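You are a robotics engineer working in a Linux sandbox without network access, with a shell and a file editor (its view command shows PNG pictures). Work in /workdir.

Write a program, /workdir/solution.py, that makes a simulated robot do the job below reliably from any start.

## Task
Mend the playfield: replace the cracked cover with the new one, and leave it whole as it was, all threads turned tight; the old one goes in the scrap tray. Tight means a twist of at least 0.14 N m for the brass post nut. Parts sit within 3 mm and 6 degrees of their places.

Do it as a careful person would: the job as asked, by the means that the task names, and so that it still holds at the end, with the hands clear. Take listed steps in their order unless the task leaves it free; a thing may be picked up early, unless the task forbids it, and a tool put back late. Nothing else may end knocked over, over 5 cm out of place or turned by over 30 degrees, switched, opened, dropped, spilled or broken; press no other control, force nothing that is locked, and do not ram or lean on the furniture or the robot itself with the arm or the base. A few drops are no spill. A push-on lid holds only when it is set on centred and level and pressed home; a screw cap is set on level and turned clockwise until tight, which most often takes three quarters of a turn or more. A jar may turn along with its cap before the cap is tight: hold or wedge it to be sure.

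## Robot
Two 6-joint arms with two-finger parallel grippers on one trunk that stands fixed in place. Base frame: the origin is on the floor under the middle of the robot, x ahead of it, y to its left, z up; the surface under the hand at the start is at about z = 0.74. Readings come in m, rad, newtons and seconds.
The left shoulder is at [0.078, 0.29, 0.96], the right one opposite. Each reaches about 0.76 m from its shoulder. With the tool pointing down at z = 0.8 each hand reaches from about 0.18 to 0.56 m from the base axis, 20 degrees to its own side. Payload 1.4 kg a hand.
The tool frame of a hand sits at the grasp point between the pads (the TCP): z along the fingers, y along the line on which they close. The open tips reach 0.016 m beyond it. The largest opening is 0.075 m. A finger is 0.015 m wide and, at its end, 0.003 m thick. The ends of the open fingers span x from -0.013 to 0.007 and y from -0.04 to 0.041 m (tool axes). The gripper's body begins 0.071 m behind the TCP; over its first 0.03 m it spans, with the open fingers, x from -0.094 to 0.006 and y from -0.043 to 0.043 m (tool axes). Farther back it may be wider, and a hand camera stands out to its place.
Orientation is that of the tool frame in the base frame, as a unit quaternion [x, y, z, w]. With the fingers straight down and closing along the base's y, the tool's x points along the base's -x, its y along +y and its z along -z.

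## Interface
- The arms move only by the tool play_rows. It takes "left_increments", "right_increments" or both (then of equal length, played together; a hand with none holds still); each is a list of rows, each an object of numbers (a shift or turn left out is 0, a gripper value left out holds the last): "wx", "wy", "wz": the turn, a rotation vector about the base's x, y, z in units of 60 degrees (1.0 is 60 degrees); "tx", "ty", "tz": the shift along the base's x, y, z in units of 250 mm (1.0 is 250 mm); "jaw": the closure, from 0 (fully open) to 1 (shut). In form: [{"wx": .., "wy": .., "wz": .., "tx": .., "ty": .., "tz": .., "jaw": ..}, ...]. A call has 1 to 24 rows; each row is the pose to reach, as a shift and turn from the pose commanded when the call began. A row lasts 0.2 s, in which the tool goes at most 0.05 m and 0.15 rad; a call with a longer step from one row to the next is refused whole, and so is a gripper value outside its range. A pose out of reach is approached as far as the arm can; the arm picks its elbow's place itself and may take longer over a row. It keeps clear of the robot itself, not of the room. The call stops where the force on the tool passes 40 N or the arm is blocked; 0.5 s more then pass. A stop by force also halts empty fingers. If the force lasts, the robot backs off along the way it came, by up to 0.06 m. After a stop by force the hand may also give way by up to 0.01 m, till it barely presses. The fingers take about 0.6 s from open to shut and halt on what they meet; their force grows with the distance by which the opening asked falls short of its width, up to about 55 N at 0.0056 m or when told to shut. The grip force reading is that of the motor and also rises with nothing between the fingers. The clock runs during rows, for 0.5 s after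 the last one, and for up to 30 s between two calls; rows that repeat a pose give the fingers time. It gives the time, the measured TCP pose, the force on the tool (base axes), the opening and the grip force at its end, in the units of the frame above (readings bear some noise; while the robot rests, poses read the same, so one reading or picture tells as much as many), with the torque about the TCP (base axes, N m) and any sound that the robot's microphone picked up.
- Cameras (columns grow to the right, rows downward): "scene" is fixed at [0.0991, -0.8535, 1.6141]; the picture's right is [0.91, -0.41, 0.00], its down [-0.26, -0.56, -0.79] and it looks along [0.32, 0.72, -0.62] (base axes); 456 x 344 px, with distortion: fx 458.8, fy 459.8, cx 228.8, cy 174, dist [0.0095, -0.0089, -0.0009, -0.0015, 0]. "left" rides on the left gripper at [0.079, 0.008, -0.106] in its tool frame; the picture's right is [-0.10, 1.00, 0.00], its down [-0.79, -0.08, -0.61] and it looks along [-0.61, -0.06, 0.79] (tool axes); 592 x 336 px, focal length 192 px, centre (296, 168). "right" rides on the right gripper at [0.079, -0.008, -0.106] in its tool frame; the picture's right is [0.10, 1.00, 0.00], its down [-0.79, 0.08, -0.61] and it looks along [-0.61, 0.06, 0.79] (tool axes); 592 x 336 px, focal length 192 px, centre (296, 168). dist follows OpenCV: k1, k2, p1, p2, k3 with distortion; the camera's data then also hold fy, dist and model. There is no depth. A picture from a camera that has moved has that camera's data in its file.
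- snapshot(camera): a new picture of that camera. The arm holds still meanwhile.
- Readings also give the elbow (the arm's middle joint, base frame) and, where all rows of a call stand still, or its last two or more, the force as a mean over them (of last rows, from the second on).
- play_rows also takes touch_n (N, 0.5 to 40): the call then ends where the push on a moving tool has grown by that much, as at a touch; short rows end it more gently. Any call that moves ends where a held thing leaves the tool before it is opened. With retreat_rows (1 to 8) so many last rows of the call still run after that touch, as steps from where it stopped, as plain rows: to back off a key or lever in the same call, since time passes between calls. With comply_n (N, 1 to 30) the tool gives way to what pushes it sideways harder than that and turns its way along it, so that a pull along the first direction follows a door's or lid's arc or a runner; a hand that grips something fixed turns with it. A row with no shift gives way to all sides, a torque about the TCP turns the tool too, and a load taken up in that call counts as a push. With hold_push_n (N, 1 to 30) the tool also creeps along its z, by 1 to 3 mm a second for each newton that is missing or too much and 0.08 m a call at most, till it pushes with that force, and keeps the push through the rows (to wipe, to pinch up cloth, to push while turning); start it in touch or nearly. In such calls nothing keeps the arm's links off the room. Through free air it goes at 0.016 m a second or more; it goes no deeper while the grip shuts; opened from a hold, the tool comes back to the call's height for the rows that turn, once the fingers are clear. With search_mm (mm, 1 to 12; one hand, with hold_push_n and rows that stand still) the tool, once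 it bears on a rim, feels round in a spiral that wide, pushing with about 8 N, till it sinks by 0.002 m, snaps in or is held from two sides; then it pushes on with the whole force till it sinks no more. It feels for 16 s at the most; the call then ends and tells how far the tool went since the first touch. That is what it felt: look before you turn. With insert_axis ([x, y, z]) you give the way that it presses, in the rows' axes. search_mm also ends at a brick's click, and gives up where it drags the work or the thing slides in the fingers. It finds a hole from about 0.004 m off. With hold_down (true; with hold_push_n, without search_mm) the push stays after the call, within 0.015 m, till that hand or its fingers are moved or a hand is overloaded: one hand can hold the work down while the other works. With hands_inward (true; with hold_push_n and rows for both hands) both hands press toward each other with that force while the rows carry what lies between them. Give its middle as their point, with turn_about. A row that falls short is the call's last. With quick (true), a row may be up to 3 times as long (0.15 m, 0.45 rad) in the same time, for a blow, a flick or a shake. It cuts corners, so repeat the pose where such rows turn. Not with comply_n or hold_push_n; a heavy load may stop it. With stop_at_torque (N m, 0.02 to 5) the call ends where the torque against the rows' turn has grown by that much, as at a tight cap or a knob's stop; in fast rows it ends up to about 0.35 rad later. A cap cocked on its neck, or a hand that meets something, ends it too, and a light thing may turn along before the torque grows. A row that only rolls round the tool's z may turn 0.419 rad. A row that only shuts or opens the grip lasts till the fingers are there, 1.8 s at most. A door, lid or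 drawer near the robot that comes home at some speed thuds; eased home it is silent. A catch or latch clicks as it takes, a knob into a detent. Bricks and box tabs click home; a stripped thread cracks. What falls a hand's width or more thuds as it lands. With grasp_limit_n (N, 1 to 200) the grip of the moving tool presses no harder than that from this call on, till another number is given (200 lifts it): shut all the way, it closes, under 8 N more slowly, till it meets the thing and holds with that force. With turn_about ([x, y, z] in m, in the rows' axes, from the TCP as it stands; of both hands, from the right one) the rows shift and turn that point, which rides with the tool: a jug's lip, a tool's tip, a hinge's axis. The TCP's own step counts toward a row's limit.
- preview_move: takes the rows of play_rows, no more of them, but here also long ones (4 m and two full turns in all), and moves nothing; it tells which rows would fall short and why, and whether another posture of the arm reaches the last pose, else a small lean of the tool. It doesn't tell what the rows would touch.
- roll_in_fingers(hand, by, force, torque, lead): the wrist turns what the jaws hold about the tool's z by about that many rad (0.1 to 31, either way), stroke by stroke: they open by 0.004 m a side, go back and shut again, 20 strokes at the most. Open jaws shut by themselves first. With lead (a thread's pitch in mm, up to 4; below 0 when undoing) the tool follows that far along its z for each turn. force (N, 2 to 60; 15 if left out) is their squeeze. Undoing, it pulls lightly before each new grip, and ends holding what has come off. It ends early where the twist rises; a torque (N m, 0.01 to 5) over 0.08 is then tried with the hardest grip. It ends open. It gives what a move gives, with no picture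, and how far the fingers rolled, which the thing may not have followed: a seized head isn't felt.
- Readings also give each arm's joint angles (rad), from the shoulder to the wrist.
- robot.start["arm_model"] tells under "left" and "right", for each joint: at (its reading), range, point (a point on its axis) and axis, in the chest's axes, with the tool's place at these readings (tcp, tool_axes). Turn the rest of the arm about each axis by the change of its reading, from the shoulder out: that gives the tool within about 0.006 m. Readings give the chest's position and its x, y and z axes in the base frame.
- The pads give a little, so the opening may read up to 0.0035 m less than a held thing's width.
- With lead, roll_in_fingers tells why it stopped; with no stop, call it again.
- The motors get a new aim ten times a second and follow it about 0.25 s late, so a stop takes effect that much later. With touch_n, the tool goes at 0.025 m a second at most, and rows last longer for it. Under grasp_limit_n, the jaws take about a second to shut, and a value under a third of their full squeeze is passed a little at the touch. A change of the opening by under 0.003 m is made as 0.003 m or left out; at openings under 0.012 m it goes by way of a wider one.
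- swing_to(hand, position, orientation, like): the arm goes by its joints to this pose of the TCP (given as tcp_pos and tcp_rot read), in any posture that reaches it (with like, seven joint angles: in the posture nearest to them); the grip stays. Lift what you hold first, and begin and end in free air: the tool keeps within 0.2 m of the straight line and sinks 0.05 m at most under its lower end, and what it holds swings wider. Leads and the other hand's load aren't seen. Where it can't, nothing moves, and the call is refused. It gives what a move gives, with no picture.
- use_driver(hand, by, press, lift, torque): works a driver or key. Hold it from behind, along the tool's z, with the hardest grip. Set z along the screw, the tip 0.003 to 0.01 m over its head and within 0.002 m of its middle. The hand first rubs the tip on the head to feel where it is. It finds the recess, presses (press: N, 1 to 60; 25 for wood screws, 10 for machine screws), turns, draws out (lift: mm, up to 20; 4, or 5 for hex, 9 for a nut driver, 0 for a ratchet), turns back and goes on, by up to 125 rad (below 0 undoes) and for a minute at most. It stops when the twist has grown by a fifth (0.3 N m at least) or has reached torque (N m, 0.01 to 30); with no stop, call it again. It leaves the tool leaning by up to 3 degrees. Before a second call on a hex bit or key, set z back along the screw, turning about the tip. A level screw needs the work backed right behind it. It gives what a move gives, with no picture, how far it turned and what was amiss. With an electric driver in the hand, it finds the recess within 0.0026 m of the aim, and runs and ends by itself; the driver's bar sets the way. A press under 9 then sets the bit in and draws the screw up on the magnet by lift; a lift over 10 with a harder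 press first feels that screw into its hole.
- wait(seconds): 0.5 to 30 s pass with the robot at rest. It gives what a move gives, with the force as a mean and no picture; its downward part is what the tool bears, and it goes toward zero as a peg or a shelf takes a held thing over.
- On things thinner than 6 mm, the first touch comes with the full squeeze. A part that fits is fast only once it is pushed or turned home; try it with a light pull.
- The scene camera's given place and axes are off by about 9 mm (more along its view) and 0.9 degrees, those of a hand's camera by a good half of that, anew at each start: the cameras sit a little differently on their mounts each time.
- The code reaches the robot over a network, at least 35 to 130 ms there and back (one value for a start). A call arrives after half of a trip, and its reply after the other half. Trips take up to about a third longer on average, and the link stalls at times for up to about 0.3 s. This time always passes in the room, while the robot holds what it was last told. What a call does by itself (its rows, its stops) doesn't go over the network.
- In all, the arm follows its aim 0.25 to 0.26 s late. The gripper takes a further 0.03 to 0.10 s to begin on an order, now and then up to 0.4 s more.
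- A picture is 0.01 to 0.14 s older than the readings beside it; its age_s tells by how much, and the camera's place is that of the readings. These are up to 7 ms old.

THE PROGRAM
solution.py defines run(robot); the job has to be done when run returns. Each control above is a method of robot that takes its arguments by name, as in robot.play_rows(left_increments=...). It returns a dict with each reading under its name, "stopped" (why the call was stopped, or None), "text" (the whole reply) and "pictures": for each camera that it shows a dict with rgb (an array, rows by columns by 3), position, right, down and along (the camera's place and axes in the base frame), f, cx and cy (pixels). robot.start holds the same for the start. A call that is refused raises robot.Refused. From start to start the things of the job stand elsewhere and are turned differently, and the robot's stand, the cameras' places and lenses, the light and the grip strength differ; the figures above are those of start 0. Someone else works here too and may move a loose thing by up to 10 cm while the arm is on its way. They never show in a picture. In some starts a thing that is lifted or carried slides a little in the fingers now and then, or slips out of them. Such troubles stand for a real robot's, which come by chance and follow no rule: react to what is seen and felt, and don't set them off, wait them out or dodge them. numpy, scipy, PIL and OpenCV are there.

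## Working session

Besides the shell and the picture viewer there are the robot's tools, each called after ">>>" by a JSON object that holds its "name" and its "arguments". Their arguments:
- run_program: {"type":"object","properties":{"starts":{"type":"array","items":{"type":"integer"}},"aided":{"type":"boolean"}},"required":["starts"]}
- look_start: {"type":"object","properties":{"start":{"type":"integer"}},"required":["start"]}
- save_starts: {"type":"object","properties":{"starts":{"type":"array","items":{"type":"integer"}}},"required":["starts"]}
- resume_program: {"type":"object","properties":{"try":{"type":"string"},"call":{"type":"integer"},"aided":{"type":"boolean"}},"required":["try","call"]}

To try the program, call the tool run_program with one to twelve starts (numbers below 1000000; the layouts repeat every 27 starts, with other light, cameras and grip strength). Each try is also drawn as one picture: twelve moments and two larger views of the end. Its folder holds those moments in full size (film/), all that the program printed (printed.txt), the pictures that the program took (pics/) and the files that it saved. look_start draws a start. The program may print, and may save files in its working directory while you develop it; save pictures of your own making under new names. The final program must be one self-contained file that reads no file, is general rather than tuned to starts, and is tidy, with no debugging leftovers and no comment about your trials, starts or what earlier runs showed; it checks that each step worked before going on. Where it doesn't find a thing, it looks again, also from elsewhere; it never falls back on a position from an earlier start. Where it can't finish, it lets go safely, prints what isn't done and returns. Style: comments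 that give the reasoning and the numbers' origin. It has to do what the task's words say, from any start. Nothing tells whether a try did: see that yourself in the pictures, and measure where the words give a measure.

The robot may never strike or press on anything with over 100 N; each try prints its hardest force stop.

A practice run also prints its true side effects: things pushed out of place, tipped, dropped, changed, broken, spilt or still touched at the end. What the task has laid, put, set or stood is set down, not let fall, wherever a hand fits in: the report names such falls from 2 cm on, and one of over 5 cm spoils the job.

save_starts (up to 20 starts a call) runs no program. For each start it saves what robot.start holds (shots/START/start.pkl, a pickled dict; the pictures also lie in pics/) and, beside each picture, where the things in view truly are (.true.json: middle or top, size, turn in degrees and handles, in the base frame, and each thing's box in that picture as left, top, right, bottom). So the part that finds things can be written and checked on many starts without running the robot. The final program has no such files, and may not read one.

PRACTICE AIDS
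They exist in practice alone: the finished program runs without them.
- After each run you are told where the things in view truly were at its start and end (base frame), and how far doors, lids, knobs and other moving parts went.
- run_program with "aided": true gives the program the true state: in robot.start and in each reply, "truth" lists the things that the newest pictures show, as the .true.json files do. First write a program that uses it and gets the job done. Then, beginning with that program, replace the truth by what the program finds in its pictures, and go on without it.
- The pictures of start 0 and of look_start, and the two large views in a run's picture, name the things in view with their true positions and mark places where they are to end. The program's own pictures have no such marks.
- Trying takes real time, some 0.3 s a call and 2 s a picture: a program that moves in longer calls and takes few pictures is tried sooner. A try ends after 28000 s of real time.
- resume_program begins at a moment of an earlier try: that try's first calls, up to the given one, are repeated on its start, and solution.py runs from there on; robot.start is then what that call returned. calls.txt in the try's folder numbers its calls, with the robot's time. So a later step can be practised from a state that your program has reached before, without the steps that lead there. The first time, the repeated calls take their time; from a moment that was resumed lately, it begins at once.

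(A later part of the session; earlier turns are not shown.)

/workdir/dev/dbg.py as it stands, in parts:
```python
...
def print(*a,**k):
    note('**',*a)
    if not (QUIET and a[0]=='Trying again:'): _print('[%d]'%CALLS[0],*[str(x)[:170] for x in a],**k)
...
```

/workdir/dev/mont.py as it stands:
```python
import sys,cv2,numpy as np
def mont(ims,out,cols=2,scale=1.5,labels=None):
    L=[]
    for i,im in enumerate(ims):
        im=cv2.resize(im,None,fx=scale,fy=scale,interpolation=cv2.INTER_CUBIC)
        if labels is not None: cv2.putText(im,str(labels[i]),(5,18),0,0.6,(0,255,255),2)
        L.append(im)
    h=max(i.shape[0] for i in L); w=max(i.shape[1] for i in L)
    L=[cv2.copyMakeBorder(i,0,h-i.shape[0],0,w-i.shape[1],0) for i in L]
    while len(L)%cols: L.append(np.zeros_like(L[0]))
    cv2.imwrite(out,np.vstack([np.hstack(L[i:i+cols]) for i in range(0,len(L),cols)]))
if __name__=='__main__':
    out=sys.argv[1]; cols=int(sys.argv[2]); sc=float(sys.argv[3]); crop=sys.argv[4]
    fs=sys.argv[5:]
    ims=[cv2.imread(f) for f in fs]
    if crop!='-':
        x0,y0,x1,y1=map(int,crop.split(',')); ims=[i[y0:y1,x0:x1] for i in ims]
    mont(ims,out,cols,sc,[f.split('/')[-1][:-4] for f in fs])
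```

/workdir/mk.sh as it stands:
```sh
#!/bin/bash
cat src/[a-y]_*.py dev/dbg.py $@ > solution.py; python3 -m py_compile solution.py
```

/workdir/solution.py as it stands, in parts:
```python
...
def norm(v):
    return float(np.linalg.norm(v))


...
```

>>> {"name": "run_program", "arguments": {"starts": [433,435,438,439,441,442,444,445,451,454,456,457]}}

```text
start 433: the program ran to its end; ended at 896 s after 402 calls; force stops 0; side effects: none; picture: runs/047_start433/film.png
truly, at the start (base frame, m): new cover middle [0.487, 0.285, 0.755], turned -48.0 degrees; brass post nut middle [0.508, 0.119, 0.803], turned -78.0 degrees; brass post nut middle [0.409, 0.062, 0.803], turned -78.0 degrees; cracked cover middle [0.459, 0.091, 0.794], turned -78.0 degrees; scrap top [0.5, -0.14, 0.744], turned -78.0 degrees; cover rest middle [0.478, 0.284, 0.747], turned -48.0 degrees; scrap tray middle [0.5, -0.14, 0.752], turned -78.0 degrees; playfield leaflet middle [0.698, 0.104, 0.873], turned -78.0 degrees
truly, at the end (base frame, m): new cover middle [0.458, 0.091, 0.794], turned -78.0 degrees; brass post nut middle [0.508, 0.119, 0.803], turned -66.0 degrees; brass post nut middle [0.409, 0.062, 0.803], turned -80.0 degrees; cracked cover middle [0.502, -0.146, 0.745], turned -78.0 degrees; scrap top [0.5, -0.14, 0.744], turned -78.0 degrees; long shooter spring middle [0.538, -0.398, 0.784], turned -78.0 degrees; short barrel spring middle [0.548, -0.447, 0.759], turned -78.0 degrees; cover rest middle [0.478, 0.284, 0.747], turned -48.0 degrees; spring peg block middle [0.548, -0.447, 0.75], turned -78.0 degrees; shooter rod middle [0.586, -0.633, 0.841], turned -78.0 degrees
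Trying again: the new cover does not go over the studs
A nut is tight: it holds 0.20 N m.
A nut is tight: it holds 0.22 N m.
A nut is tight: it holds 0.20 N m.
A nut is tight: it holds 0.20 N m.

start 435: the program ran to its end; ended at 854 s after 393 calls; force stops 0; side effects: none; picture: runs/047_start435/film.png
truly, at the start (base frame, m): new cover middle [0.491, 0.381, 0.755], turned -66.0 degrees; brass post nut middle [0.543, 0.226, 0.803], turned -78.0 degrees; brass post nut middle [0.445, 0.169, 0.803], turned -78.0 degrees; cracked cover middle [0.494, 0.197, 0.794], turned -78.0 degrees; scrap top [0.535, -0.034, 0.744], turned -78.0 degrees; cover rest middle [0.482, 0.384, 0.747], turned -66.0 degrees; scrap tray middle [0.535, -0.034, 0.752], turned -78.0 degrees; playfield leaflet middle [0.734, 0.211, 0.873], turned -78.0 degrees
truly, at the end (base frame, m): new cover middle [0.493, 0.197, 0.794], turned -78.0 degrees; brass post nut middle [0.543, 0.226, 0.803], turned -58.0 degrees; brass post nut middle [0.445, 0.169, 0.803], turned -66.0 degrees; cracked cover middle [0.538, -0.044, 0.745], turned -78.0 degrees; scrap top [0.539, -0.041, 0.744], turned -78.0 degrees; cover rest middle [0.482, 0.384, 0.747], turned -66.0 degrees; brass shooter collar middle [0.593, -0.39, 0.755], turned -78.0 degrees; short barrel spring middle [0.583, -0.341, 0.759], turned -78.0 degrees; long shooter spring middle [0.573, -0.292, 0.784], turned -78.0 degrees; spring peg block middle [0.583, -0.341, 0.75], turned -78.0 degrees
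A nut is tight: it holds 0.20 N m.
A nut is tight: it holds 0.25 N m.
A nut is tight: it holds 0.21 N m.
A nut is tight: it holds 0.21 N m.

start 438: the program ran to its end; ended at 998 s after 436 calls; force stops 5, the hardest at 40 N; side effects: none; picture: runs/047_start438/film.png
truly, at the start (base frame, m): new cover middle [0.381, 0.187, 0.755], turned -101.0 degrees; brass post nut middle [0.508, 0.049, 0.803], turned -78.0 degrees; brass post nut middle [0.409, -0.008, 0.803], turned -78.0 degrees; cracked cover middle [0.459, 0.02, 0.794], turned -78.0 degrees; scrap top [0.5, -0.211, 0.744], turned -78.0 degrees; cover rest middle [0.375, 0.195, 0.747], turned -101.0 degrees; scrap tray middle [0.5, -0.211, 0.752], turned -78.0 degrees; playfield leaflet middle [0.698, 0.034, 0.873], turned -78.0 degrees
truly, at the end (base frame, m): new cover middle [0.459, 0.02, 0.794], turned -79.0 degrees; brass post nut middle [0.508, 0.049, 0.803], turned -64.0 degrees; brass post nut middle [0.409, -0.008, 0.803], turned -55.0 degrees; cracked cover middle [0.501, -0.215, 0.745], turned -79.0 degrees; scrap top [0.5, -0.211, 0.744], turned -78.0 degrees; long shooter spring middle [0.538, -0.469, 0.784], turned -78.0 degrees; spring peg block middle [0.548, -0.518, 0.75], turned -78.0 degrees; cover rest middle [0.375, 0.195, 0.747], turned -101.0 degrees; scrap tray middle [0.5, -0.211, 0.752], turned -78.0 degrees; shooter rod middle [0.586, -0.704, 0.841], turned -78.0 degrees
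Trying again: the left arm stopped: stopped in row 17 (left hand): the force on the tool passed its limit at 40 N (the readings are from after the stop); the commanded pose is now the measured one
Trying again: the left arm stopped: stopped in row 1 (left hand): the held thing left the tool; the commanded pose is now the measured one
Trying again: the left arm stopped: stopped in row 19 (left hand): the force on the tool passed its limit at 40 N (the readings are from after the stop); the commanded pose is now the measured one
Trying again: the left arm stopped: stopped in row 1 (left hand): the force on the tool passed its limit at 40 N (the readings are from after the stop); the commanded pose is now the measured one
A nut is tight: it holds 0.21 N m.
A nut is tight: it holds 0.23 N m.
A nut is tight: it holds 0.20 N m.
A nut is tight: it holds 0.23 N m.

start 439: the program ran to its end; ended at 892 s after 408 calls; force stops 0; side effects: none; picture: runs/047_start439/film.png
truly, at the start (base frame, m): new cover middle [0.328, 0.283, 0.755], turned -71.0 degrees; brass post nut middle [0.508, 0.19, 0.803], turned -78.0 degrees; brass post nut middle [0.409, 0.133, 0.803], turned -78.0 degrees; cracked cover middle [0.459, 0.162, 0.794], turned -78.0 degrees; scrap top [0.5, -0.07, 0.744], turned -78.0 degrees; cover rest middle [0.32, 0.287, 0.747], turned -71.0 degrees; scrap tray middle [0.5, -0.07, 0.752], turned -78.0 degrees; playfield leaflet middle [0.698, 0.175, 0.873], turned -78.0 degrees
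truly, at the end (base frame, m): new cover middle [0.459, 0.161, 0.794], turned -78.0 degrees; brass post nut middle [0.508, 0.19, 0.803], turned -67.0 degrees; brass post nut middle [0.409, 0.133, 0.803], turned -78.0 degrees; cover rest middle [0.32, 0.287, 0.747], turned -71.0 degrees; long shooter spring middle [0.538, -0.327, 0.784], turned -78.0 degrees; short barrel spring middle [0.548, -0.376, 0.759], turned -78.0 degrees; brass shooter collar middle [0.558, -0.425, 0.755], turned -78.0 degrees; spring peg block middle [0.548, -0.376, 0.75], turned -78.0 degrees; shooter rod middle [0.586, -0.563, 0.841], turned -78.0 degrees
A nut is tight: it holds 0.21 N m.
A nut is tight: it holds 0.29 N m.
A nut is tight: it holds 0.23 N m.
A nut is tight: it holds 0.20 N m.

start 441: the program ran to its end; ended at 896 s after 425 calls; force stops 0; side effects: none; picture: runs/047_start441/film.png
truly, at the start (base frame, m): new cover middle [0.335, 0.184, 0.755], turned -85.0 degrees; brass post nut middle [0.543, 0.084, 0.803], turned -78.0 degrees; brass post nut middle [0.445, 0.027, 0.803], turned -78.0 degrees; cracked cover middle [0.494, 0.056, 0.794], turned -78.0 degrees; scrap top [0.535, -0.176, 0.744], turned -78.0 degrees; cover rest middle [0.328, 0.189, 0.747], turned -85.0 degrees; scrap tray middle [0.535, -0.176, 0.752], turned -78.0 degrees
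truly, at the end (base frame, m): new cover middle [0.495, 0.055, 0.794], turned -78.0 degrees; brass post nut middle [0.543, 0.084, 0.803], turned -53.0 degrees; brass post nut middle [0.445, 0.027, 0.803], turned -61.0 degrees; cracked cover middle [0.537, -0.18, 0.745], turned -78.0 degrees; cover rest middle [0.328, 0.189, 0.747], turned -85.0 degrees; long shooter spring middle [0.573, -0.434, 0.784], turned -78.0 degrees; short barrel spring middle [0.583, -0.482, 0.759], turned -78.0 degrees; spring peg block middle [0.583, -0.482, 0.75], turned -78.0 degrees; shooter rod middle [0.621, -0.669, 0.841], turned -78.0 degrees
A nut is tight: it holds 0.20 N m.
A nut is tight: it holds 0.24 N m.
A nut is tight: it holds 0.19 N m.
A nut is tight: it holds 0.22 N m.

start 442: the program ran to its end; ended at 934 s after 441 calls; force stops 0; side effects: none; picture: runs/047_start442/film.png
truly, at the start (base frame, m): new cover middle [0.518, 0.351, 0.755], turned -56.0 degrees; brass post nut middle [0.579, 0.19, 0.803], turned -78.0 degrees; brass post nut middle [0.48, 0.133, 0.803], turned -78.0 degrees; cracked cover middle [0.529, 0.162, 0.794], turned -78.0 degrees; scrap top [0.571, -0.07, 0.744], turned -78.0 degrees; cover rest middle [0.509, 0.353, 0.747], turned -56.0 degrees; scrap tray middle [0.571, -0.07, 0.752], turned -78.0 degrees
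truly, at the end (base frame, m): new cover middle [0.529, 0.161, 0.794], turned -79.0 degrees; brass post nut middle [0.579, 0.19, 0.803], turned -58.0 degrees; brass post nut middle [0.48, 0.133, 0.803], turned -67.0 degrees; cracked cover middle [0.571, -0.076, 0.745], turned -78.0 degrees; scrap top [0.571, -0.07, 0.744], turned -78.0 degrees; cover rest middle [0.509, 0.353, 0.747], turned -56.0 degrees; long shooter spring middle [0.608, -0.327, 0.784], turned -78.0 degrees; short barrel spring middle [0.618, -0.376, 0.759], turned -78.0 degrees; brass shooter collar middle [0.628, -0.425, 0.755], turned -78.0 degrees; spring peg block middle [0.618, -0.376, 0.75], turned -78.0 degrees
A nut is tight: it holds 0.20 N m.
A nut is tight: it holds 0.22 N m.
A nut is tight: it holds 0.20 N m.
A nut is tight: it holds 0.22 N m.

start 444: the program ran to its end; ended at 883 s after 388 calls; force stops 0; side effects: none; picture: runs/047_start444/film.png
truly, at the start (base frame, m): new cover middle [0.421, 0.263, 0.755], turned -75.0 degrees; brass post nut middle [0.508, 0.119, 0.803], turned -78.0 degrees; brass post nut middle [0.409, 0.062, 0.803], turned -78.0 degrees; cracked cover middle [0.459, 0.091, 0.794], turned -78.0 degrees; scrap top [0.5, -0.14, 0.744], turned -78.0 degrees; cover rest middle [0.412, 0.267, 0.747], turned -75.0 degrees; scrap tray middle [0.5, -0.14, 0.752], turned -78.0 degrees
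truly, at the end (base frame, m): new cover middle [0.459, 0.091, 0.794], turned -78.0 degrees; brass post nut middle [0.508, 0.119, 0.803], turned -71.0 degrees; brass post nut middle [0.409, 0.062, 0.803], turned -63.0 degrees; cracked cover middle [0.501, -0.145, 0.745], turned -78.0 degrees; scrap top [0.5, -0.14, 0.744], turned -78.0 degrees; long shooter spring middle [0.538, -0.398, 0.784], turned -78.0 degrees; short barrel spring middle [0.548, -0.447, 0.759], turned -78.0 degrees; spring peg block middle [0.548, -0.447, 0.75], turned -78.0 degrees; brass shooter collar middle [0.558, -0.496, 0.755], turned -78.0 degrees; cover rest middle [0.412, 0.267, 0.747], turned -75.0 degrees; shooter rod middle [0.586, -0.633, 0.841], turned -78.0 degrees; scrap tray middle [0.5, -0.14, 0.752], turned -78.0 degrees
A nut is tight: it holds 0.21 N m.
A nut is tight: it holds 0.27 N m.
A nut is tight: it holds 0.24 N m.
A nut is tight: it holds 0.27 N m.

start 445: the program ran to its end; ended at 909 s after 443 calls; force stops 0; side effects: none; picture: runs/047_start445/film.png
truly, at the start (base frame, m): new cover middle [0.489, 0.161, 0.755], turned -62.0 degrees; brass post nut middle [0.543, 0.013, 0.803], turned -78.0 degrees; brass post nut middle [0.445, -0.044, 0.803], turned -78.0 degrees; cracked cover middle [0.494, -0.015, 0.794], turned -78.0 degrees; scrap top [0.535, -0.247, 0.744], turned -78.0 degrees; cover rest middle [0.48, 0.163, 0.747], turned -62.0 degrees; scrap tray middle [0.535, -0.247, 0.752], turned -78.0 degrees
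truly, at the end (base frame, m): new cover middle [0.494, -0.016, 0.794], turned -78.0 degrees; brass post nut middle [0.543, 0.013, 0.803], turned 21.0 degrees; brass post nut middle [0.445, -0.044, 0.803], turned -7.0 degrees; cracked cover middle [0.537, -0.251, 0.745], turned -78.0 degrees; scrap top [0.535, -0.247, 0.744], turned -78.0 degrees; spring peg block middle [0.583, -0.553, 0.75], turned -78.0 degrees; brass shooter collar middle [0.593, -0.602, 0.755], turned -78.0 degrees; scrap tray middle [0.535, -0.247, 0.752], turned -78.0 degrees; cover rest middle [0.48, 0.163, 0.747], turned -62.0 degrees
A nut is tight: it holds 0.21 N m.
A nut is tight: it holds 0.25 N m.
A nut is tight: it holds 0.28 N m.
A nut is tight: it holds 0.21 N m.

start 451: the program ran to its end; ended at 856 s after 379 calls; force stops 0; side effects: none; picture: runs/047_start451/film.png
truly, at the start (base frame, m): new cover middle [0.33, 0.307, 0.755], turned -117.0 degrees; brass post nut middle [0.508, 0.19, 0.803], turned -78.0 degrees; brass post nut middle [0.409, 0.133, 0.803], turned -78.0 degrees; cracked cover middle [0.459, 0.162, 0.794], turned -78.0 degrees; scrap top [0.5, -0.07, 0.744], turned -78.0 degrees; cover rest middle [0.326, 0.316, 0.747], turned -117.0 degrees; scrap tray middle [0.5, -0.07, 0.752], turned -78.0 degrees; playfield leaflet middle [0.698, 0.175, 0.873], turned -78.0 degrees
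truly, at the end (base frame, m): new cover middle [0.459, 0.161, 0.794], turned -78.0 degrees; brass post nut middle [0.508, 0.19, 0.803], turned -106.0 degrees; brass post nut middle [0.409, 0.133, 0.803], turned -68.0 degrees; cracked cover middle [0.494, -0.074, 0.745], turned -75.0 degrees; cover rest middle [0.326, 0.316, 0.747], turned -117.0 degrees; brass shooter collar middle [0.558, -0.425, 0.755], turned -78.0 degrees; long shooter spring middle [0.538, -0.327, 0.784], turned -78.0 degrees; short barrel spring middle [0.548, -0.376, 0.759], turned -78.0 degrees; spring peg block middle [0.548, -0.376, 0.75], turned -78.0 degrees
A nut is tight: it holds 0.20 N m.
A nut is tight: it holds 0.20 N m.
A nut is tight: it holds 0.21 N m.
A nut is tight: it holds 0.19 N m.

start 454: the program ran to its end; ended at 921 s after 425 calls; force stops 0; side effects: none; picture: runs/047_start454/film.png
truly, at the start (base frame, m): new cover middle [0.336, 0.174, 0.755], turned -90.0 degrees; brass post nut middle [0.508, 0.049, 0.803], turned -78.0 degrees; brass post nut middle [0.409, -0.008, 0.803], turned -78.0 degrees; cracked cover middle [0.459, 0.02, 0.794], turned -78.0 degrees; scrap top [0.5, -0.211, 0.744], turned -78.0 degrees; cover rest middle [0.329, 0.18, 0.747], turned -90.0 degrees; scrap tray middle [0.5, -0.211, 0.752], turned -78.0 degrees; playfield leaflet middle [0.698, 0.034, 0.873], turned -78.0 degrees
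truly, at the end (base frame, m): new cover middle [0.459, 0.02, 0.794], turned -79.0 degrees; brass post nut middle [0.508, 0.049, 0.803], turned -27.0 degrees; brass post nut middle [0.409, -0.008, 0.803], turned -64.0 degrees; cracked cover middle [0.501, -0.216, 0.745], turned -78.0 degrees; scrap top [0.5, -0.211, 0.744], turned -78.0 degrees; long shooter spring middle [0.538, -0.469, 0.784], turned -78.0 degrees; spring peg block middle [0.548, -0.518, 0.75], turned -78.0 degrees; cover rest middle [0.329, 0.18, 0.747], turned -90.0 degrees; shooter rod middle [0.586, -0.704, 0.841], turned -78.0 degrees; scrap tray middle [0.5, -0.211, 0.752], turned -78.0 degrees
A nut is tight: it holds 0.19 N m.
A nut is tight: it holds 0.19 N m.
A nut is tight: it holds 0.18 N m.
A nut is tight: it holds 0.20 N m.

start 456: the program ran to its end; ended at 884 s after 399 calls; force stops 0; side effects: none; picture: runs/047_start456/film.png
truly, at the start (base frame, m): new cover middle [0.249, 0.313, 0.755], turned -70.0 degrees; brass post nut middle [0.472, 0.226, 0.803], turned -78.0 degrees; brass post nut middle [0.374, 0.169, 0.803], turned -78.0 degrees; cracked cover middle [0.423, 0.197, 0.794], turned -78.0 degrees; scrap top [0.465, -0.034, 0.744], turned -78.0 degrees; cover rest middle [0.24, 0.316, 0.747], turned -70.0 degrees; scrap tray middle [0.465, -0.034, 0.752], turned -78.0 degrees; playfield leaflet middle [0.663, 0.211, 0.873], turned -78.0 degrees; long shooter spring middle [0.502, -0.292, 0.784], turned -78.0 degrees
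truly, at the end (base frame, m): new cover middle [0.423, 0.197, 0.794], turned -78.0 degrees; brass post nut middle [0.472, 0.226, 0.803], turned -63.0 degrees; brass post nut middle [0.374, 0.169, 0.803], turned -69.0 degrees; cracked cover middle [0.459, -0.039, 0.745], turned -78.0 degrees; scrap top [0.465, -0.034, 0.744], turned -78.0 degrees; cover rest middle [0.24, 0.316, 0.747], turned -70.0 degrees; brass shooter collar middle [0.522, -0.39, 0.755], turned -78.0 degrees; short barrel spring middle [0.512, -0.341, 0.759], turned -78.0 degrees; long shooter spring middle [0.502, -0.292, 0.784], turned -78.0 degrees; spring peg block middle [0.512, -0.341, 0.75], turned -78.0 degrees; shooter housing middle [0.581, -0.674, 0.762], turned -78.0 degrees
A nut is tight: it holds 0.23 N m.
A nut is tight: it holds 0.23 N m.
A nut is tight: it holds 0.22 N m.
A nut is tight: it holds 0.24 N m.

start 457: the program ran to its end; ended at 858 s after 373 calls; force stops 0; side effects: none; picture: runs/047_start457/film.png
truly, at the start (base frame, m): new cover middle [0.377, 0.345, 0.755], turned -91.0 degrees; brass post nut middle [0.508, 0.19, 0.803], turned -78.0 degrees; brass post nut middle [0.409, 0.133, 0.803], turned -78.0 degrees; cracked cover middle [0.459, 0.162, 0.794], turned -78.0 degrees; scrap top [0.5, -0.07, 0.744], turned -78.0 degrees; cover rest middle [0.37, 0.351, 0.747], turned -91.0 degrees; scrap tray middle [0.5, -0.07, 0.752], turned -78.0 degrees
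truly, at the end (base frame, m): new cover middle [0.459, 0.162, 0.794], turned -79.0 degrees; brass post nut middle [0.508, 0.19, 0.803], turned -70.0 degrees; brass post nut middle [0.409, 0.133, 0.803], turned -69.0 degrees; cracked cover middle [0.494, -0.076, 0.745], turned -78.0 degrees; cover rest middle [0.37, 0.351, 0.747], turned -91.0 degrees; long shooter spring middle [0.538, -0.327, 0.784], turned -78.0 degrees; short barrel spring middle [0.548, -0.376, 0.759], turned -78.0 degrees; brass shooter collar middle [0.558, -0.425, 0.755], turned -78.0 degrees; spring peg block middle [0.548, -0.376, 0.75], turned -78.0 degrees
A nut is tight: it holds 0.22 N m.
A nut is tight: it holds 0.23 N m.
A nut is tight: it holds 0.34 N m.
A nut is tight: it holds 0.28 N m.
```

```bash
cd /workdir; ls runs/047_start439/film | tail -4; cat dev/pics.py; grep -vn "s \(play_rows\|snapshot\)$" runs/047_start438/calls.txt | head; ls runs/047_start438/pics | wc -l
```

```text
08_466s.png
09_580s.png
10_804s.png
11_892s.png
# pics.py cols scale run:call ...  (pictures of a plain run; call -1 = last)
import sys,glob,cv2
sys.path.insert(0,'/workdir/dev')
from mont import mont
ims=[];lab=[]
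for a in sys.argv[3:]:
    run,calls=a.split(':'); fs=sorted(glob.glob(f'/workdir/runs/{run}/pics/*.png'),key=lambda f:int(f.split('/')[-1].split('_')[0]))
    for c in map(int,calls.split(',')):
        f=fs[c] if c<0 else min(fs,key=lambda f:abs(int(f.split('/')[-1].split('_')[0])-c))
        ims.append(cv2.imread(f)); lab.append(run[-3:]+' '+f.split('/')[-1][:-4])
mont(ims,'/workdir/v/a.png',int(sys.argv[1]),float(sys.argv[2]),lab)
178
```

View /workdir/runs/047_start439/film/11_892s.png

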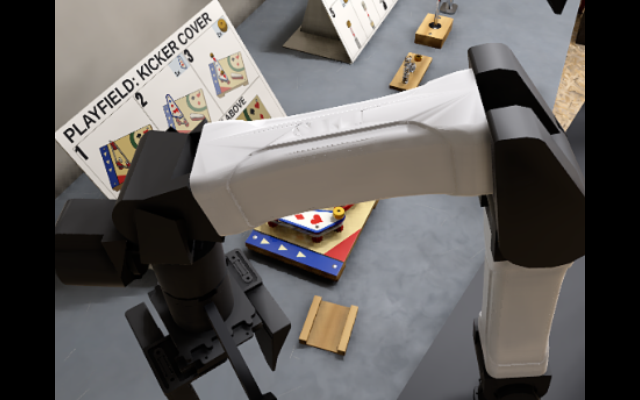

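```bash
cd /workdir; cat dev/main.py; ./mk.sh dev/main.py
```

```text
def run(robot):
    try: work(Spy(robot))
    except Exception: _print(traceback.format_exc()[-600:])
    dump()
```

>>> {"name": "run_program", "arguments": {"starts": [438], "aided": true}}

```text
start 438: the program ran to its end; ended at 839 s after 379 calls; force stops 0; side effects: none; picture: runs/048_start438/film.png
truly, at the start (base frame, m): new cover middle [0.381, 0.187, 0.755], turned -101.0 degrees; brass post nut middle [0.508, 0.049, 0.803], turned -78.0 degrees; brass post nut middle [0.409, -0.008, 0.803], turned -78.0 degrees; cracked cover middle [0.459, 0.02, 0.794], turned -78.0 degrees; scrap top [0.5, -0.211, 0.744], turned -78.0 degrees; cover rest middle [0.375, 0.195, 0.747], turned -101.0 degrees; scrap tray middle [0.5, -0.211, 0.752], turned -78.0 degrees; playfield leaflet middle [0.698, 0.034, 0.873], turned -78.0 degrees
truly, at the end (base frame, m): new cover middle [0.458, 0.021, 0.794], turned -78.0 degrees; brass post nut middle [0.508, 0.049, 0.803], turned -69.0 degrees; brass post nut middle [0.409, -0.008, 0.803], turned -55.0 degrees; cracked cover middle [0.501, -0.216, 0.745], turned -79.0 degrees; scrap top [0.5, -0.211, 0.744], turned -78.0 degrees; long shooter spring middle [0.538, -0.469, 0.784], turned -78.0 degrees; spring peg block middle [0.548, -0.518, 0.75], turned -78.0 degrees; cover rest middle [0.375, 0.195, 0.747], turned -101.0 degrees; scrap tray middle [0.5, -0.211, 0.752], turned -78.0 degrees; shooter rod middle [0.586, -0.704, 0.841], turned -78.0 degrees
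[234] A nut is tight: it holds 0.23 N m.
[312] A nut is tight: it holds 0.20 N m.
[348] A nut is tight: it holds 0.23 N m.
[376] A nut is tight: it holds 0.20 N m.
```

```bash
cd /workdir; cp old/final_046.py solution.py; python3 - <<'EOF'
import glob,json,numpy as np
for r in ('047_start438','048_start438'):
    fs=sorted(glob.glob(f'runs/{r}/pics/*.json'),key=lambda f:int(f.split('/')[-1].split('_')[0])); fs=[f for f in fs if 'true' not in f]; out=[]; last=None
    for f in fs:
        j=json.load(open(f)); p=np.array(j['position']); n=f.split('/')[-1][:-5]
        if 'scene' in n: continue
        if last is None or np.linalg.norm(p-last)>.06: out.append('%s%s(%d,%d,%d)'%(int(n.split('_')[0]),n.split('_')[1][0],*(p*100).round()))
        last=p
    print(r,' '.join(out[:42]))
EOF
ls runs/047_start438 runs/047_start438/film | tr '\n' ' '; tail -2 runs/047_start438/calls.txt
```

```text
047_start438 0l(21,17,109) 0r(17,-11,114) 4r(36,-24,97) 8l(26,23,96) 11l(34,-9,94) 13l(34,6,93) 16l(49,3,94) 67l(29,8,89) 73l(45,-4,94) 76l(42,10,94) 78l(58,11,94) 123l(42,17,89) 131r(36,-24,96) 133r(35,-6,97) 136r(35,-1,93) 145r(39,-25,88) 153r(36,-24,96) 158r(29,6,93) 163l(28,21,89) 172l(35,0,92) 183l(35,10,96) 186l(58,11,94) 188l(42,10,93) 190l(45,-5,94) 192l(31,15,96) 194l(41,17,91) 203l(40,-4,92) 241l(58,11,94) 244l(42,10,93) 246l(45,-5,94) 262l(58,10,94) 264l(42,10,93) 266l(45,-5,94) 297l(58,11,94) 299l(42,10,93) 301l(45,-5,94) 327l(49,3,94) 330l(34,6,93) 332l(34,-9,94) 334l(28,13,96) 336l(30,10,91) 343l(34,-5,92)
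048_start438 0l(21,17,109) 0r(17,-11,114) 4r(36,-24,97) 8l(26,23,96) 11l(34,-9,94) 13l(34,6,93) 16l(49,3,94) 69l(29,9,89) 76l(45,-4,94) 79l(42,10,93) 81l(58,11,94) 126l(42,17,89) 134r(36,-24,97) 136r(35,-7,96) 139r(35,-1,93) 151r(39,-25,88) 159r(36,-24,96) 164r(29,6,93) 169l(28,21,89) 178l(35,0,92) 187l(35,10,96) 190l(58,11,94) 192l(42,10,93) 194l(45,-5,94) 196l(31,15,96) 198l(41,17,91) 206l(40,-4,92) 241l(58,11,94) 243l(42,10,93) 246l(45,-4,94) 279l(49,3,94) 281l(34,6,93) 283l(34,-9,94) 285l(28,13,96) 287l(30,10,91) 295l(34,-5,92) 332l(49,3,94) 335l(34,6,93) 337l(34,-9,94) 361l(58,11,94) 363l(42,10,93) 365l(45,-4,94)
runs/047_start438: calls.txt film film.png pics printed.txt solution.py  runs/047_start438/film: 00_0s.png 01_46s.png 02_83s.png 03_111s.png 04_150s.png 05_216s.png 06_273s.png 07_425s.png 08_536s.png 09_669s.png 10_919s.png 11_998s.png 435 992.8 s play_rows
436 997.7 s play_rows
```

```bash
cd /workdir; python3 - <<'EOF'
import glob,json,numpy as np
r='047_start438'
fs=sorted(glob.glob(f'runs/{r}/pics/*.json'),key=lambda f:int(f.split('/')[-1].split('_')[0]))
print(' '.join('%d(%d,%d,%d)'%(int(f.split('/')[-1].split('_')[0]),*(np.array(json.load(open(f))['position'])*1000).round()) for f in fs if 203<=int(f.split('/')[-1].split('_')[0])<=303))
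T=[l.split() for l in open(f'runs/{r}/calls.txt')]; print(' '.join('%s:%.0f'%(b[0],float(b[1])-float(a[1])) for a,b in zip(T[208:300],T[209:301]) if b[2+1]=='play_rows'))
EOF
sed -n 28,199p src/e_wrench.py
```

```text
203(401,-38,924) 205(404,-37,908) 207(453,-42,926) 209(455,-43,914) 241(579,106,942) 244(425,103,933) 246(455,-47,944) 248(454,-47,914) 262(575,105,938) 264(423,102,930) 266(451,-45,937) 268(452,-46,913) 297(575,105,938) 299(424,102,932) 301(451,-46,938) 303(451,-46,910)
210:4 211:1 212:4 213:3 214:1 215:1 216:4 217:1 218:1 219:1 220:1 221:3 223:4 225:4 227:1 229:4 230:1 231:4 232:4 233:4 234:5 235:4 236:4 237:4 238:4 239:4 240:4 241:4 242:4 243:4 244:4 245:4 246:4 247:4 248:4 249:4 250:4 251:4 252:5 253:1 255:4 257:4 259:1 261:1 263:1 265:1 266:1 267:1 268:1 269:1 270:1 271:1 272:2 273:2 274:1 275:1 276:1 277:1 278:1 279:1 280:1 281:1 282:1 283:5 285:4 287:4 289:4 291:3 293:2 295:1 297:1 298:4 300:2
    Unless it is upright, its head reaches the ground, so the tips go 2.5 mm deeper.
    """
    foot = np.r_[apply(nut, HEAD)[:2], apply(nut, NUT)[:, 2].min() - 2.5 * MM * (tilt_of(nut) > 0.1)]
    return nut_grip(foot - short * rot(heading * UP)[:, 0], heading, lean)


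def righting_lean(held):
    """The lean at which a nut that sits so in the fingers is upright."""
    return np.arctan2(-held[0, 2], -held[2, 2])


def tumble_cost(held, lean):
    """How badly a nut that sits so in the fingers is served by setting it down at this lean.

    It falls back on its collar from a tilt of 36 degrees, so 25 are safe, and these cost under 2.
    Beyond that it is the turn still to be made in further moves, each of which takes it at
    a small lean and sets it down at a large one. Held askew or by its faces it cannot be turned.
    """
    left = wrap(righting_lean(held) - lean)
    if abs(held[1, 2]) > 0.4:
        return 40 - abs(held[1, 2])
    return 3 * abs(left) if abs(left) < np.radians(25) else 2 + 4 * (left % (2 * np.pi))


def holds_nut(hand):
    return 0.015 < hand.opening() < 0.023


class Wrench:
    """Strokes of one hand round a stud, between the headings left and right.

    The jaws close along a level line and the hand swings about the stud's own axis, so it
    may lean as much as its reach needs. A nut's rise is its height above the cover.
    Pads that slip round a nut twist it with about 0.008 N m for each newton of squeeze,
    so the squeeze serves as a torque limit.
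    """

    def __init__(self, hand, foot):
        self.hand, self.foot = hand, foot
        out, step = hand.linkage.outward(foot), np.radians(10)
        plans = []
        for lean in LEANS[:6]:
            def fits(heading):
                return hand.room(*(nut_grip(foot + dz * UP, heading, lean) for dz in (0, 0.035))) > 0.1
            ends = [next((k for k in range(11) if not fits(out + sign * k * step)), 11) - 1 for sign in (-1, 1)]
            # A long stroke saves time, but a steep hand judges a nut's place better.
            plans.append((sum(ends) * step - 3 * lean, lean, out - ends[0] * step, out + ends[1] * step))
        _, self.lean, self.right, self.left = max(plans)
        if self.left - self.right < 0.5:
            raise Failed("a stud is out of reach")

    def pose(self, heading, rise):
        """Tool pose for the nut on the stud; one that is carried counts as it sits in the fingers."""
        foot = self.foot + max(rise, 0) * UP
        T = nut_grip(foot, heading, self.lean)
        return T if self.hand.held is None else moved(T, foot - (T @ self.hand.held)[:3, 3])

    def arc(self, start, end, rise, rise_after):
        """Read poses for quick rows of up to 0.3 rad."""
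        n = int(abs(end - start) / 0.3) + 1
        return [self.hand.errors.read(self.pose(*at)) for at in np.linspace((start, rise), (end, rise_after), n + 1)]

    def turn(self, start, end, rise, squeeze):
        """Shuts the jaws on the nut and turns it, following the thread. Gives its new rise."""
        after = rise + PITCH * (end - start) / (2 * np.pi)
        self.hand.play([self.hand.aim] + self.arc(start, end, rise, after)[1:], 0, quick=True, grasp_limit_n=squeeze)
        if not holds_nut(self.hand):
            raise Failed("the fingers lost the nut on its stud")
        return after

    def reset(self, start, end, rise):
        """Lets off any pull, opens the jaws and swings them back round the nut."""
        aims = self.arc(start, end, rise, rise)
        self.hand.held = self.hand.shape = None
        aims = aims[:1] * 3 + self.arc(start, end, rise, rise)[1:]
        self.hand.play(aims + aims[-1:], [None] * 2 + [NUT_OPENING] * (len(aims) - 1), quick=True)

    def comes_up(self):
        """A light pull. The arm gives 2 N for each mm, so 6 mm make about 12 N on a nut that is fast."""
        start = self.hand.reading()[2, 3]
        for least in (2 * MM, 7 * MM):
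            pressed = max(0, self.hand.reading()[2, 3] - self.hand.aim[2, 3])
            self.hand.nudge((pressed + 6 * MM) * UP, 3 * MM, rest=1)
            if self.hand.reading()[2, 3] - start < least:
                return False
        return True

    def look_over(self, start, end):
        """The nut's rise as seen from just above at three headings, or None if it is not on the stud.

        It is where the line of sight to the bore meets the stud's axis; should no look show the
        bore, it counts as halfway. The looks also teach the arm its errors along the stroke.
        """
        halfway, scores, rises = self.foot + THREAD / 2 * UP, [], []
        for heading in np.linspace(start, end, 3):
            self.hand.travel(self.pose(heading, 0.028), CLEAR, NUT_OPENING)
            view = self.hand.look()
            scores.append(match_nut(view, [frame(None, halfway)], 3 * MM)[0][0])
            bore = find_bore(view, halfway + BORE, 8 * MM)
            if bore is not None:
                ray = bore - view.pose[:3, 3]
                miss = bore + ray * ((self.foot - bore)[:2] @ ray[:2]) / (ray[:2] @ ray[:2]) - self.foot - BORE
                if norm(miss[:2]) < 2.5 * MM:
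                    rises.append(miss[2])
        # About half of what a nut earns (see match_nut); a bare stud has no brass to show.
        return float(np.median(rises or [THREAD / 2])) if np.mean(scores) > 150 else None

    def rise_of_held(self):
        return (self.hand.look(learn=False).tool @ self.hand.held)[2, 3] - self.foot[2]

    def straddle(self, heading, rise):
        """Lowers the open fingers round the nut."""
        self.hand.move(self.pose(heading, rise), step=0.012)
        self.hand.approach(lambda view: self.pose(heading, rise), (), 3 * MM)

    def undo(self, rise):
        """Turns the nut off and lifts it; the first two strokes take the hardest grip, to free it."""
        self.straddle(self.right, rise)
        for stroke in itertools.count():
            rise = self.turn(self.right, self.left, rise, 200 if stroke < 2 else 30)
            if self.comes_up():
                self.hand.held, self.hand.shape = inv(self.pose(0, 0)) @ frame(None, self.foot), NUT
                return
            if rise > THREAD + 3 * PITCH:
                raise Failed("a nut does not come off")
            self.reset(self.left, self.right, rise)

    def catches(self):
        """Gives the nut that stands on the stud's tip a first stroke, and tells if it is then fast.

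        The hand aims 3 mm below the thread's start, which presses with about 6 N.
        """
        self.turn(self.left, self.right, THREAD - 3 * MM, 30)
        return not self.comes_up()

    def run_down(self):
        """Turns the nut home with a light grip, which cannot strip it should it be cocked."""
        rise = THREAD - PITCH * (self.left - self.right) / (2 * np.pi)
        while True:
            self.reset(self.right, self.left, rise)
            if rise < -0.05 * PITCH:
                return
            rise = self.turn(self.left, self.right, rise, 18)

    def drag(self):
        """Mean twist against six small clockwise steps; the pads stick and slip, so one says little."""
        twists = []
        for heading in self.left - min((self.left - self.right) / 8, 0.17) * np.arange(1, 8):
            self.hand.move(self.pose(heading, 0), rest=0)
            twists.append(self.hand.twist())
        return np.mean(twists[1:]), heading

    def tighten(self):
        """Turns till the pads slip at well over the twist asked for, the arm's own friction taken off.

        The twist reading is coarse, so a light grip must show 1.4 times that; the hardest is the last resort.
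        """
        self.straddle(self.left, 0)
        idle, heading = self.drag()
        for squeeze, margin in [(38, 1.4), (46, 1.3)] + [(200, 1.1)] * 4:
            self.reset(heading, self.left, 0)
            self.hand.jaws(0, grasp_limit_n=squeeze)
            twist, heading = self.drag()
            if holds_nut(self.hand) and twist - idle > margin * TIGHT:
                print(f"A nut is tight: it holds {twist - idle:.2f} N m.")
                self.hand.release(NUT_OPENING)
                return
            self.turn(heading, self.right, 0, squeeze)
            heading = self.right
        raise Failed("a nut does not get tight")
```

```bash
cd /workdir; awk '$1>=205 && $1<=305 {printf "%s%s:%.1f ", $1, substr($4,1,1), $2-p} {p=$2}' runs/047_start438/calls.txt; echo; ls runs/047_start438/pics | grep png | sed -n '55,75p' | tr '\n' ' '; cat runs/047_start438/printed.txt | cut -c1-120 | head -8; grep "wrench" runs/048_start438/trace.txt | head -3
```

```text
205s:0.0 206p:3.6 207s:0.1 208p:1.4 209s:0.0 210p:4.0 211p:1.4 212p:4.0 213p:2.7 214p:0.9 215p:1.2 216p:4.4 217p:1.0 218p:0.9 219p:0.8 220p:1.2 221p:3.4 222s:0.0 223p:3.7 224s:0.0 225p:3.6 226s:0.1 227p:1.4 228s:0.0 229p:4.0 230p:1.4 231p:4.1 232p:4.2 233p:4.0 234p:4.6 235p:4.0 236p:4.3 237p:4.0 238p:4.2 239p:3.9 240p:4.2 241p:4.0 242p:4.2 243p:4.0 244p:4.1 245p:4.0 246p:4.2 247p:4.0 248p:4.2 249p:4.0 250p:4.2 251p:4.0 252p:5.3 253p:1.4 254s:0.0 255p:3.7 256s:0.1 257p:3.7 258s:0.0 259p:1.4 260s:0.1 261p:1.0 262s:0.0 263p:1.0 264s:0.1 265p:1.0 266p:1.0 267p:1.0 268p:0.9 269p:1.0 270p:0.9 271p:1.1 272p:2.3 273p:1.6 274p:0.9 275p:0.9 276p:1.0 277p:0.9 278p:1.0 279p:1.0 280p:1.0 281p:0.9 282p:1.1 283p:5.2 284s:0.1 285p:3.6 286s:0.1 287p:3.6 288s:0.0 289p:4.1 290s:0.0 291p:2.9 292s:0.1 293p:1.7 294s:0.0 295p:1.3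 296s:0.1 297p:1.3 298p:3.8 299s:0.1 300p:1.8 301s:0.0 302p:2.3 303s:0.1 304p:0.9 305s:0.1 
266_left.png 268_left.png 297_left.png 299_left.png 301_left.png 303_left.png 305_left.png 307_left.png 327_left.png 330_left.png 332_left.png 334_left.png 336_left.png 338_left.png 340_left.png 343_left.png 345_left.png 347_left.png 349_left.png 351_left.png 379_left.png Trying again: the left arm stopped: stopped in row 17 (left hand): the force on the tool passed its limit at 40 N (the r
Trying again: the left arm stopped: stopped in row 1 (left hand): the held thing left the tool; the commanded pose is no
Trying again: the left arm stopped: stopped in row 19 (left hand): the force on the tool passed its limit at 40 N (the r
Trying again: the left arm stopped: stopped in row 1 (left hand): the force on the tool passed its limit at 40 N (the re
A nut is tight: it holds 0.21 N m.
A nut is tight: it holds 0.23 N m.
A nut is tight: it holds 0.20 N m.
A nut is tight: it holds 0.23 N m.
[6 t16]    wrench [  10.  -141.1   58.9]
[55 t147]    wrench [  10.  -129.3   70.7]
[153 t393]    wrench [  10.  -129.3   70.7]
```

```bash
cd /workdir; awk '$1>=160 && $1<=209 {printf "%s%s:%.1f ", $1, substr($4,1,1), $2-p} {p=$2}' runs/047_start438/calls.txt; echo; sed -n '216p' runs/047_start438/calls.txt; python3 - <<'EOF'
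import sys,cv2
sys.path.insert(0,'/workdir/dev')
from mont import mont
R='/workdir/runs/047_start438/'
fs=[R+'film/08_536s.png',R+'pics/209_left.png',R+'pics/241_left.png',R+'pics/248_left.png',R+'pics/262_left.png','/workdir/runs/047_start439/pics/'+[f for f in sorted(__import__('os').listdir('/workdir/runs/047_start439/pics')) if f.endswith('right.png')][-1]]
mont([cv2.resize(cv2.imread(f),(592,336)) for f in fs],'/workdir/v/a.png',3,.75,['536s','209','241','248','262','439 right'])
EOF
```

```text
160s:0.1 161p:1.7 162s:0.0 163p:1.4 164s:0.0 165p:1.4 166p:5.8 167p:2.1 168s:0.1 169p:1.8 170s:0.0 171p:2.1 172s:0.0 173p:1.8 174s:0.0 175p:3.3 176p:1.4 177p:1.3 178p:4.0 179p:4.2 180p:4.0 181p:4.2 182p:4.0 183p:4.1 184p:3.8 185p:4.2 186p:4.0 187p:4.1 188p:3.8 189p:4.4 190p:4.0 191p:4.3 192p:4.1 193p:4.1 194p:4.0 195p:4.2 196p:3.9 197p:4.4 198p:4.0 199p:4.2 200p:0.9 201p:0.9 202p:3.6 203s:0.0 204p:3.7 205s:0.0 206p:3.6 207s:0.1 208p:1.4 209s:0.0 
216 589.2 s play_rows
```

View /workdir/v/a.png

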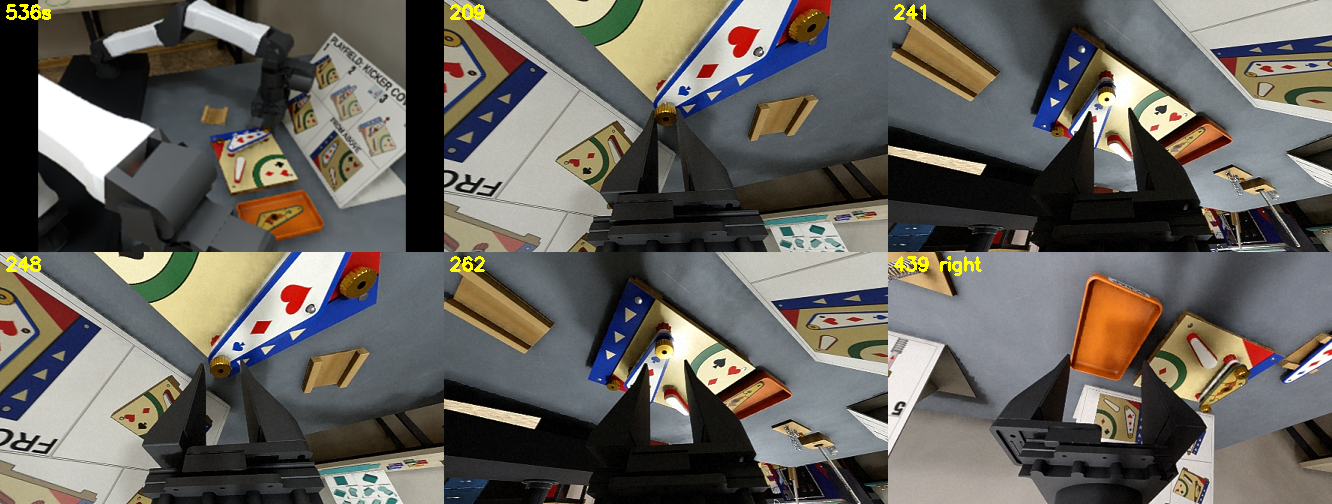

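```bash
cd /workdir; cat > solution.py <<'EOF'
import numpy as np
def run(robot):
    r=robot.start; print(r['text'][:900].replace('\n',' | '))
    for c in ('scene','left'): robot.snapshot(camera=c)
    def show(t,r): print(t,np.round(r['left_wrist_force']),np.round(r['left_torque'],1),np.round(r['left_joint angles'],2),str(r['stopped'])[:50])
    show('wait',robot.wait(seconds=1))
    for s in (1,1,1,-1,-1,-1,-1,-1,-1,-1,-1):
        show(s,robot.play_rows(left_increments=[dict(wz=s*.125)]))
EOF
python3 - <<'EOF'
import sys,cv2,glob
sys.path.insert(0,'/workdir/dev')
from mont import mont
fs=sorted(glob.glob('/workdir/runs/047_start439/pics/*.png'),key=lambda f:int(f.split('/')[-1].split('_')[0]))
r=[f for f in fs if 'right' in f][-1]
mont([cv2.imread(f) for f in (r,fs[-5])],'/workdir/v/a.png',2,.9,[r.split('/')[-1],fs[-5].split('/')[-1]])
EOF
```

```text
(no output)
```

View /workdir/v/a.png

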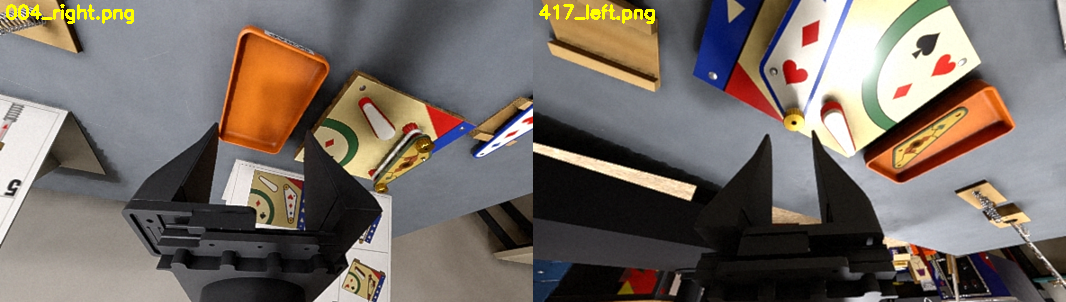

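>>> {"name": "resume_program", "arguments": {"try": "047_start438", "call": 216}}

```text
start 438: the program ran to its end; ended at 602 s after 14 calls; force stops 7, the hardest at 40 N; side effects: none; picture: runs/049_start438/film.png
truly, at the start (base frame, m): new cover middle [0.381, 0.187, 0.755], turned -101.0 degrees; brass post nut middle [0.508, 0.049, 0.803], turned -78.0 degrees; brass post nut middle [0.409, -0.008, 0.803], turned -78.0 degrees; cracked cover middle [0.459, 0.02, 0.794], turned -78.0 degrees; scrap top [0.5, -0.211, 0.744], turned -78.0 degrees; cover rest middle [0.375, 0.195, 0.747], turned -101.0 degrees; scrap tray middle [0.5, -0.211, 0.752], turned -78.0 degrees; playfield leaflet middle [0.698, 0.034, 0.873], turned -78.0 degrees
truly, at the end (base frame, m): new cover middle [0.459, 0.02, 0.794], turned -79.0 degrees; brass post nut middle [0.508, 0.049, 0.803], turned -48.0 degrees; brass post nut middle [0.382, 0.041, 0.772], turned -128.0 degrees; cracked cover middle [0.501, -0.215, 0.745], turned -79.0 degrees; scrap top [0.5, -0.211, 0.744], turned -78.0 degrees; playfield leaflet middle [0.698, 0.034, 0.873], turned -78.0 degrees; cover rest middle [0.375, 0.195, 0.747], turned -101.0 degrees; scrap tray middle [0.5, -0.211, 0.752], turned -78.0 degrees; long shooter spring middle [0.538, -0.469, 0.784], turned -78.0 degrees; spring peg block middle [0.548, -0.518, 0.75], turned -78.0 degrees; shooter rod middle [0.586, -0.704, 0.841], turned -78.0 degrees
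time: 589.2 | left_tcp_pos: [0.5097, 0.0354, 0.8282] | left_tcp_rot: [0.433, 0.897, -0.045, 0.077] | left_wrist_force: [-7.8, 4.5, -6.3] | left_torque: [0.02, 0.0, -0.04] | left_width: 0.034 | left_grip_force: 0.0 | left_joint angles: [0.538, 1.33, 0.0, 0.283, 1.367, 1.494, -0.356] | left_elbow: [0.2969, 0.159, 1.0228] | right_tcp_pos: [0.2783, -0.4781, 0.9723] | right_tcp_rot: [-0.171, 0.985, -0.018, 0.008] | right_wrist_force: [0.8, 0.9, 0.3] | right_torque: [-0.02, -0.03, 0.0] | right_width: 0.0751 | right_grip_force: 0.1 | right_joint angles: [-0.553, 0.098, 0.0, 1.751, 1.255, 1.587, -0.897] | right_elbow: [0.0988, -0.324, 1.223] | left joints allow a turn about the tool's z of: [1.745, 0.0] | chest position: [0.0002, -0.0002, 0.96] | chest axes: [[1.0, 0.0, -0.0001], [0.0, 1.0, 0.0], [0.0001, 0.0, 1.0]] | stops so far: 3, the hardest at 40 N | stopped in row 19 (left hand): the force on the tool passed its limit at 40 N (th
wait [ 2. -1. -3.] [ 0.1  0.1 -0. ] [ 0.54  1.32  0.    0.26  1.37  1.49 -0.36] None
1 [-4.  2.  1.] [-0.1 -0.  -0.1] [ 0.54  1.28  0.    0.31  1.32  1.52 -0.24] None
1 [ 2. -2. -4.] [ 0.   0.  -0.1] [ 0.53  1.25  0.    0.43  1.27  1.54 -0.11] None
1 [ 0.  0. -5.] [0.  0.1 0. ] [0.53 1.26 0.   0.41 1.29 1.57 0.02] stopped in row 1 (left hand): the force on the too
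-1 [ 3. -3.  1.] [ 0.  -0.   0.1] [ 0.53  1.21  0.    0.48  1.23  1.55 -0.1 ] None
-1 [ 8. -5. -1.] [0.1 0.  0.1] [ 0.54  1.23  0.    0.47  1.26  1.52 -0.23] None
-1 [-8.  5.  1.] [ 0.  -0.   0.1] [ 0.54  1.22  0.    0.46  1.25  1.5  -0.35] None
-1 [-7.  4. -1.] [ 0.  -0.   0.1] [ 0.54  1.24  0.    0.44  1.28  1.47 -0.48] None
-1 [-6.  4.  1.] [ 0.  -0.1  0. ] [ 0.54  1.25  0.    0.41  1.31  1.45 -0.61] None
-1 [ 7. -4. -2.] [ 0.  0. -0.] [ 0.54  1.26  0.    0.42  1.31  1.43 -0.74] stopped in row 1 (left hand): the force on the too
-1 [-0.  0. -4.] [ 0.  0. -0.] [ 0.54  1.29  0.    0.41  1.31  1.42 -0.86] stopped in row 1 (left hand): the force on the too
-1 [-5.  2. -6.] [ 0.  -0.   0.1] [ 0.54  1.29  0.    0.41  1.31  1.41 -0.92] stopped in row 1 (left hand): the force on the too
```

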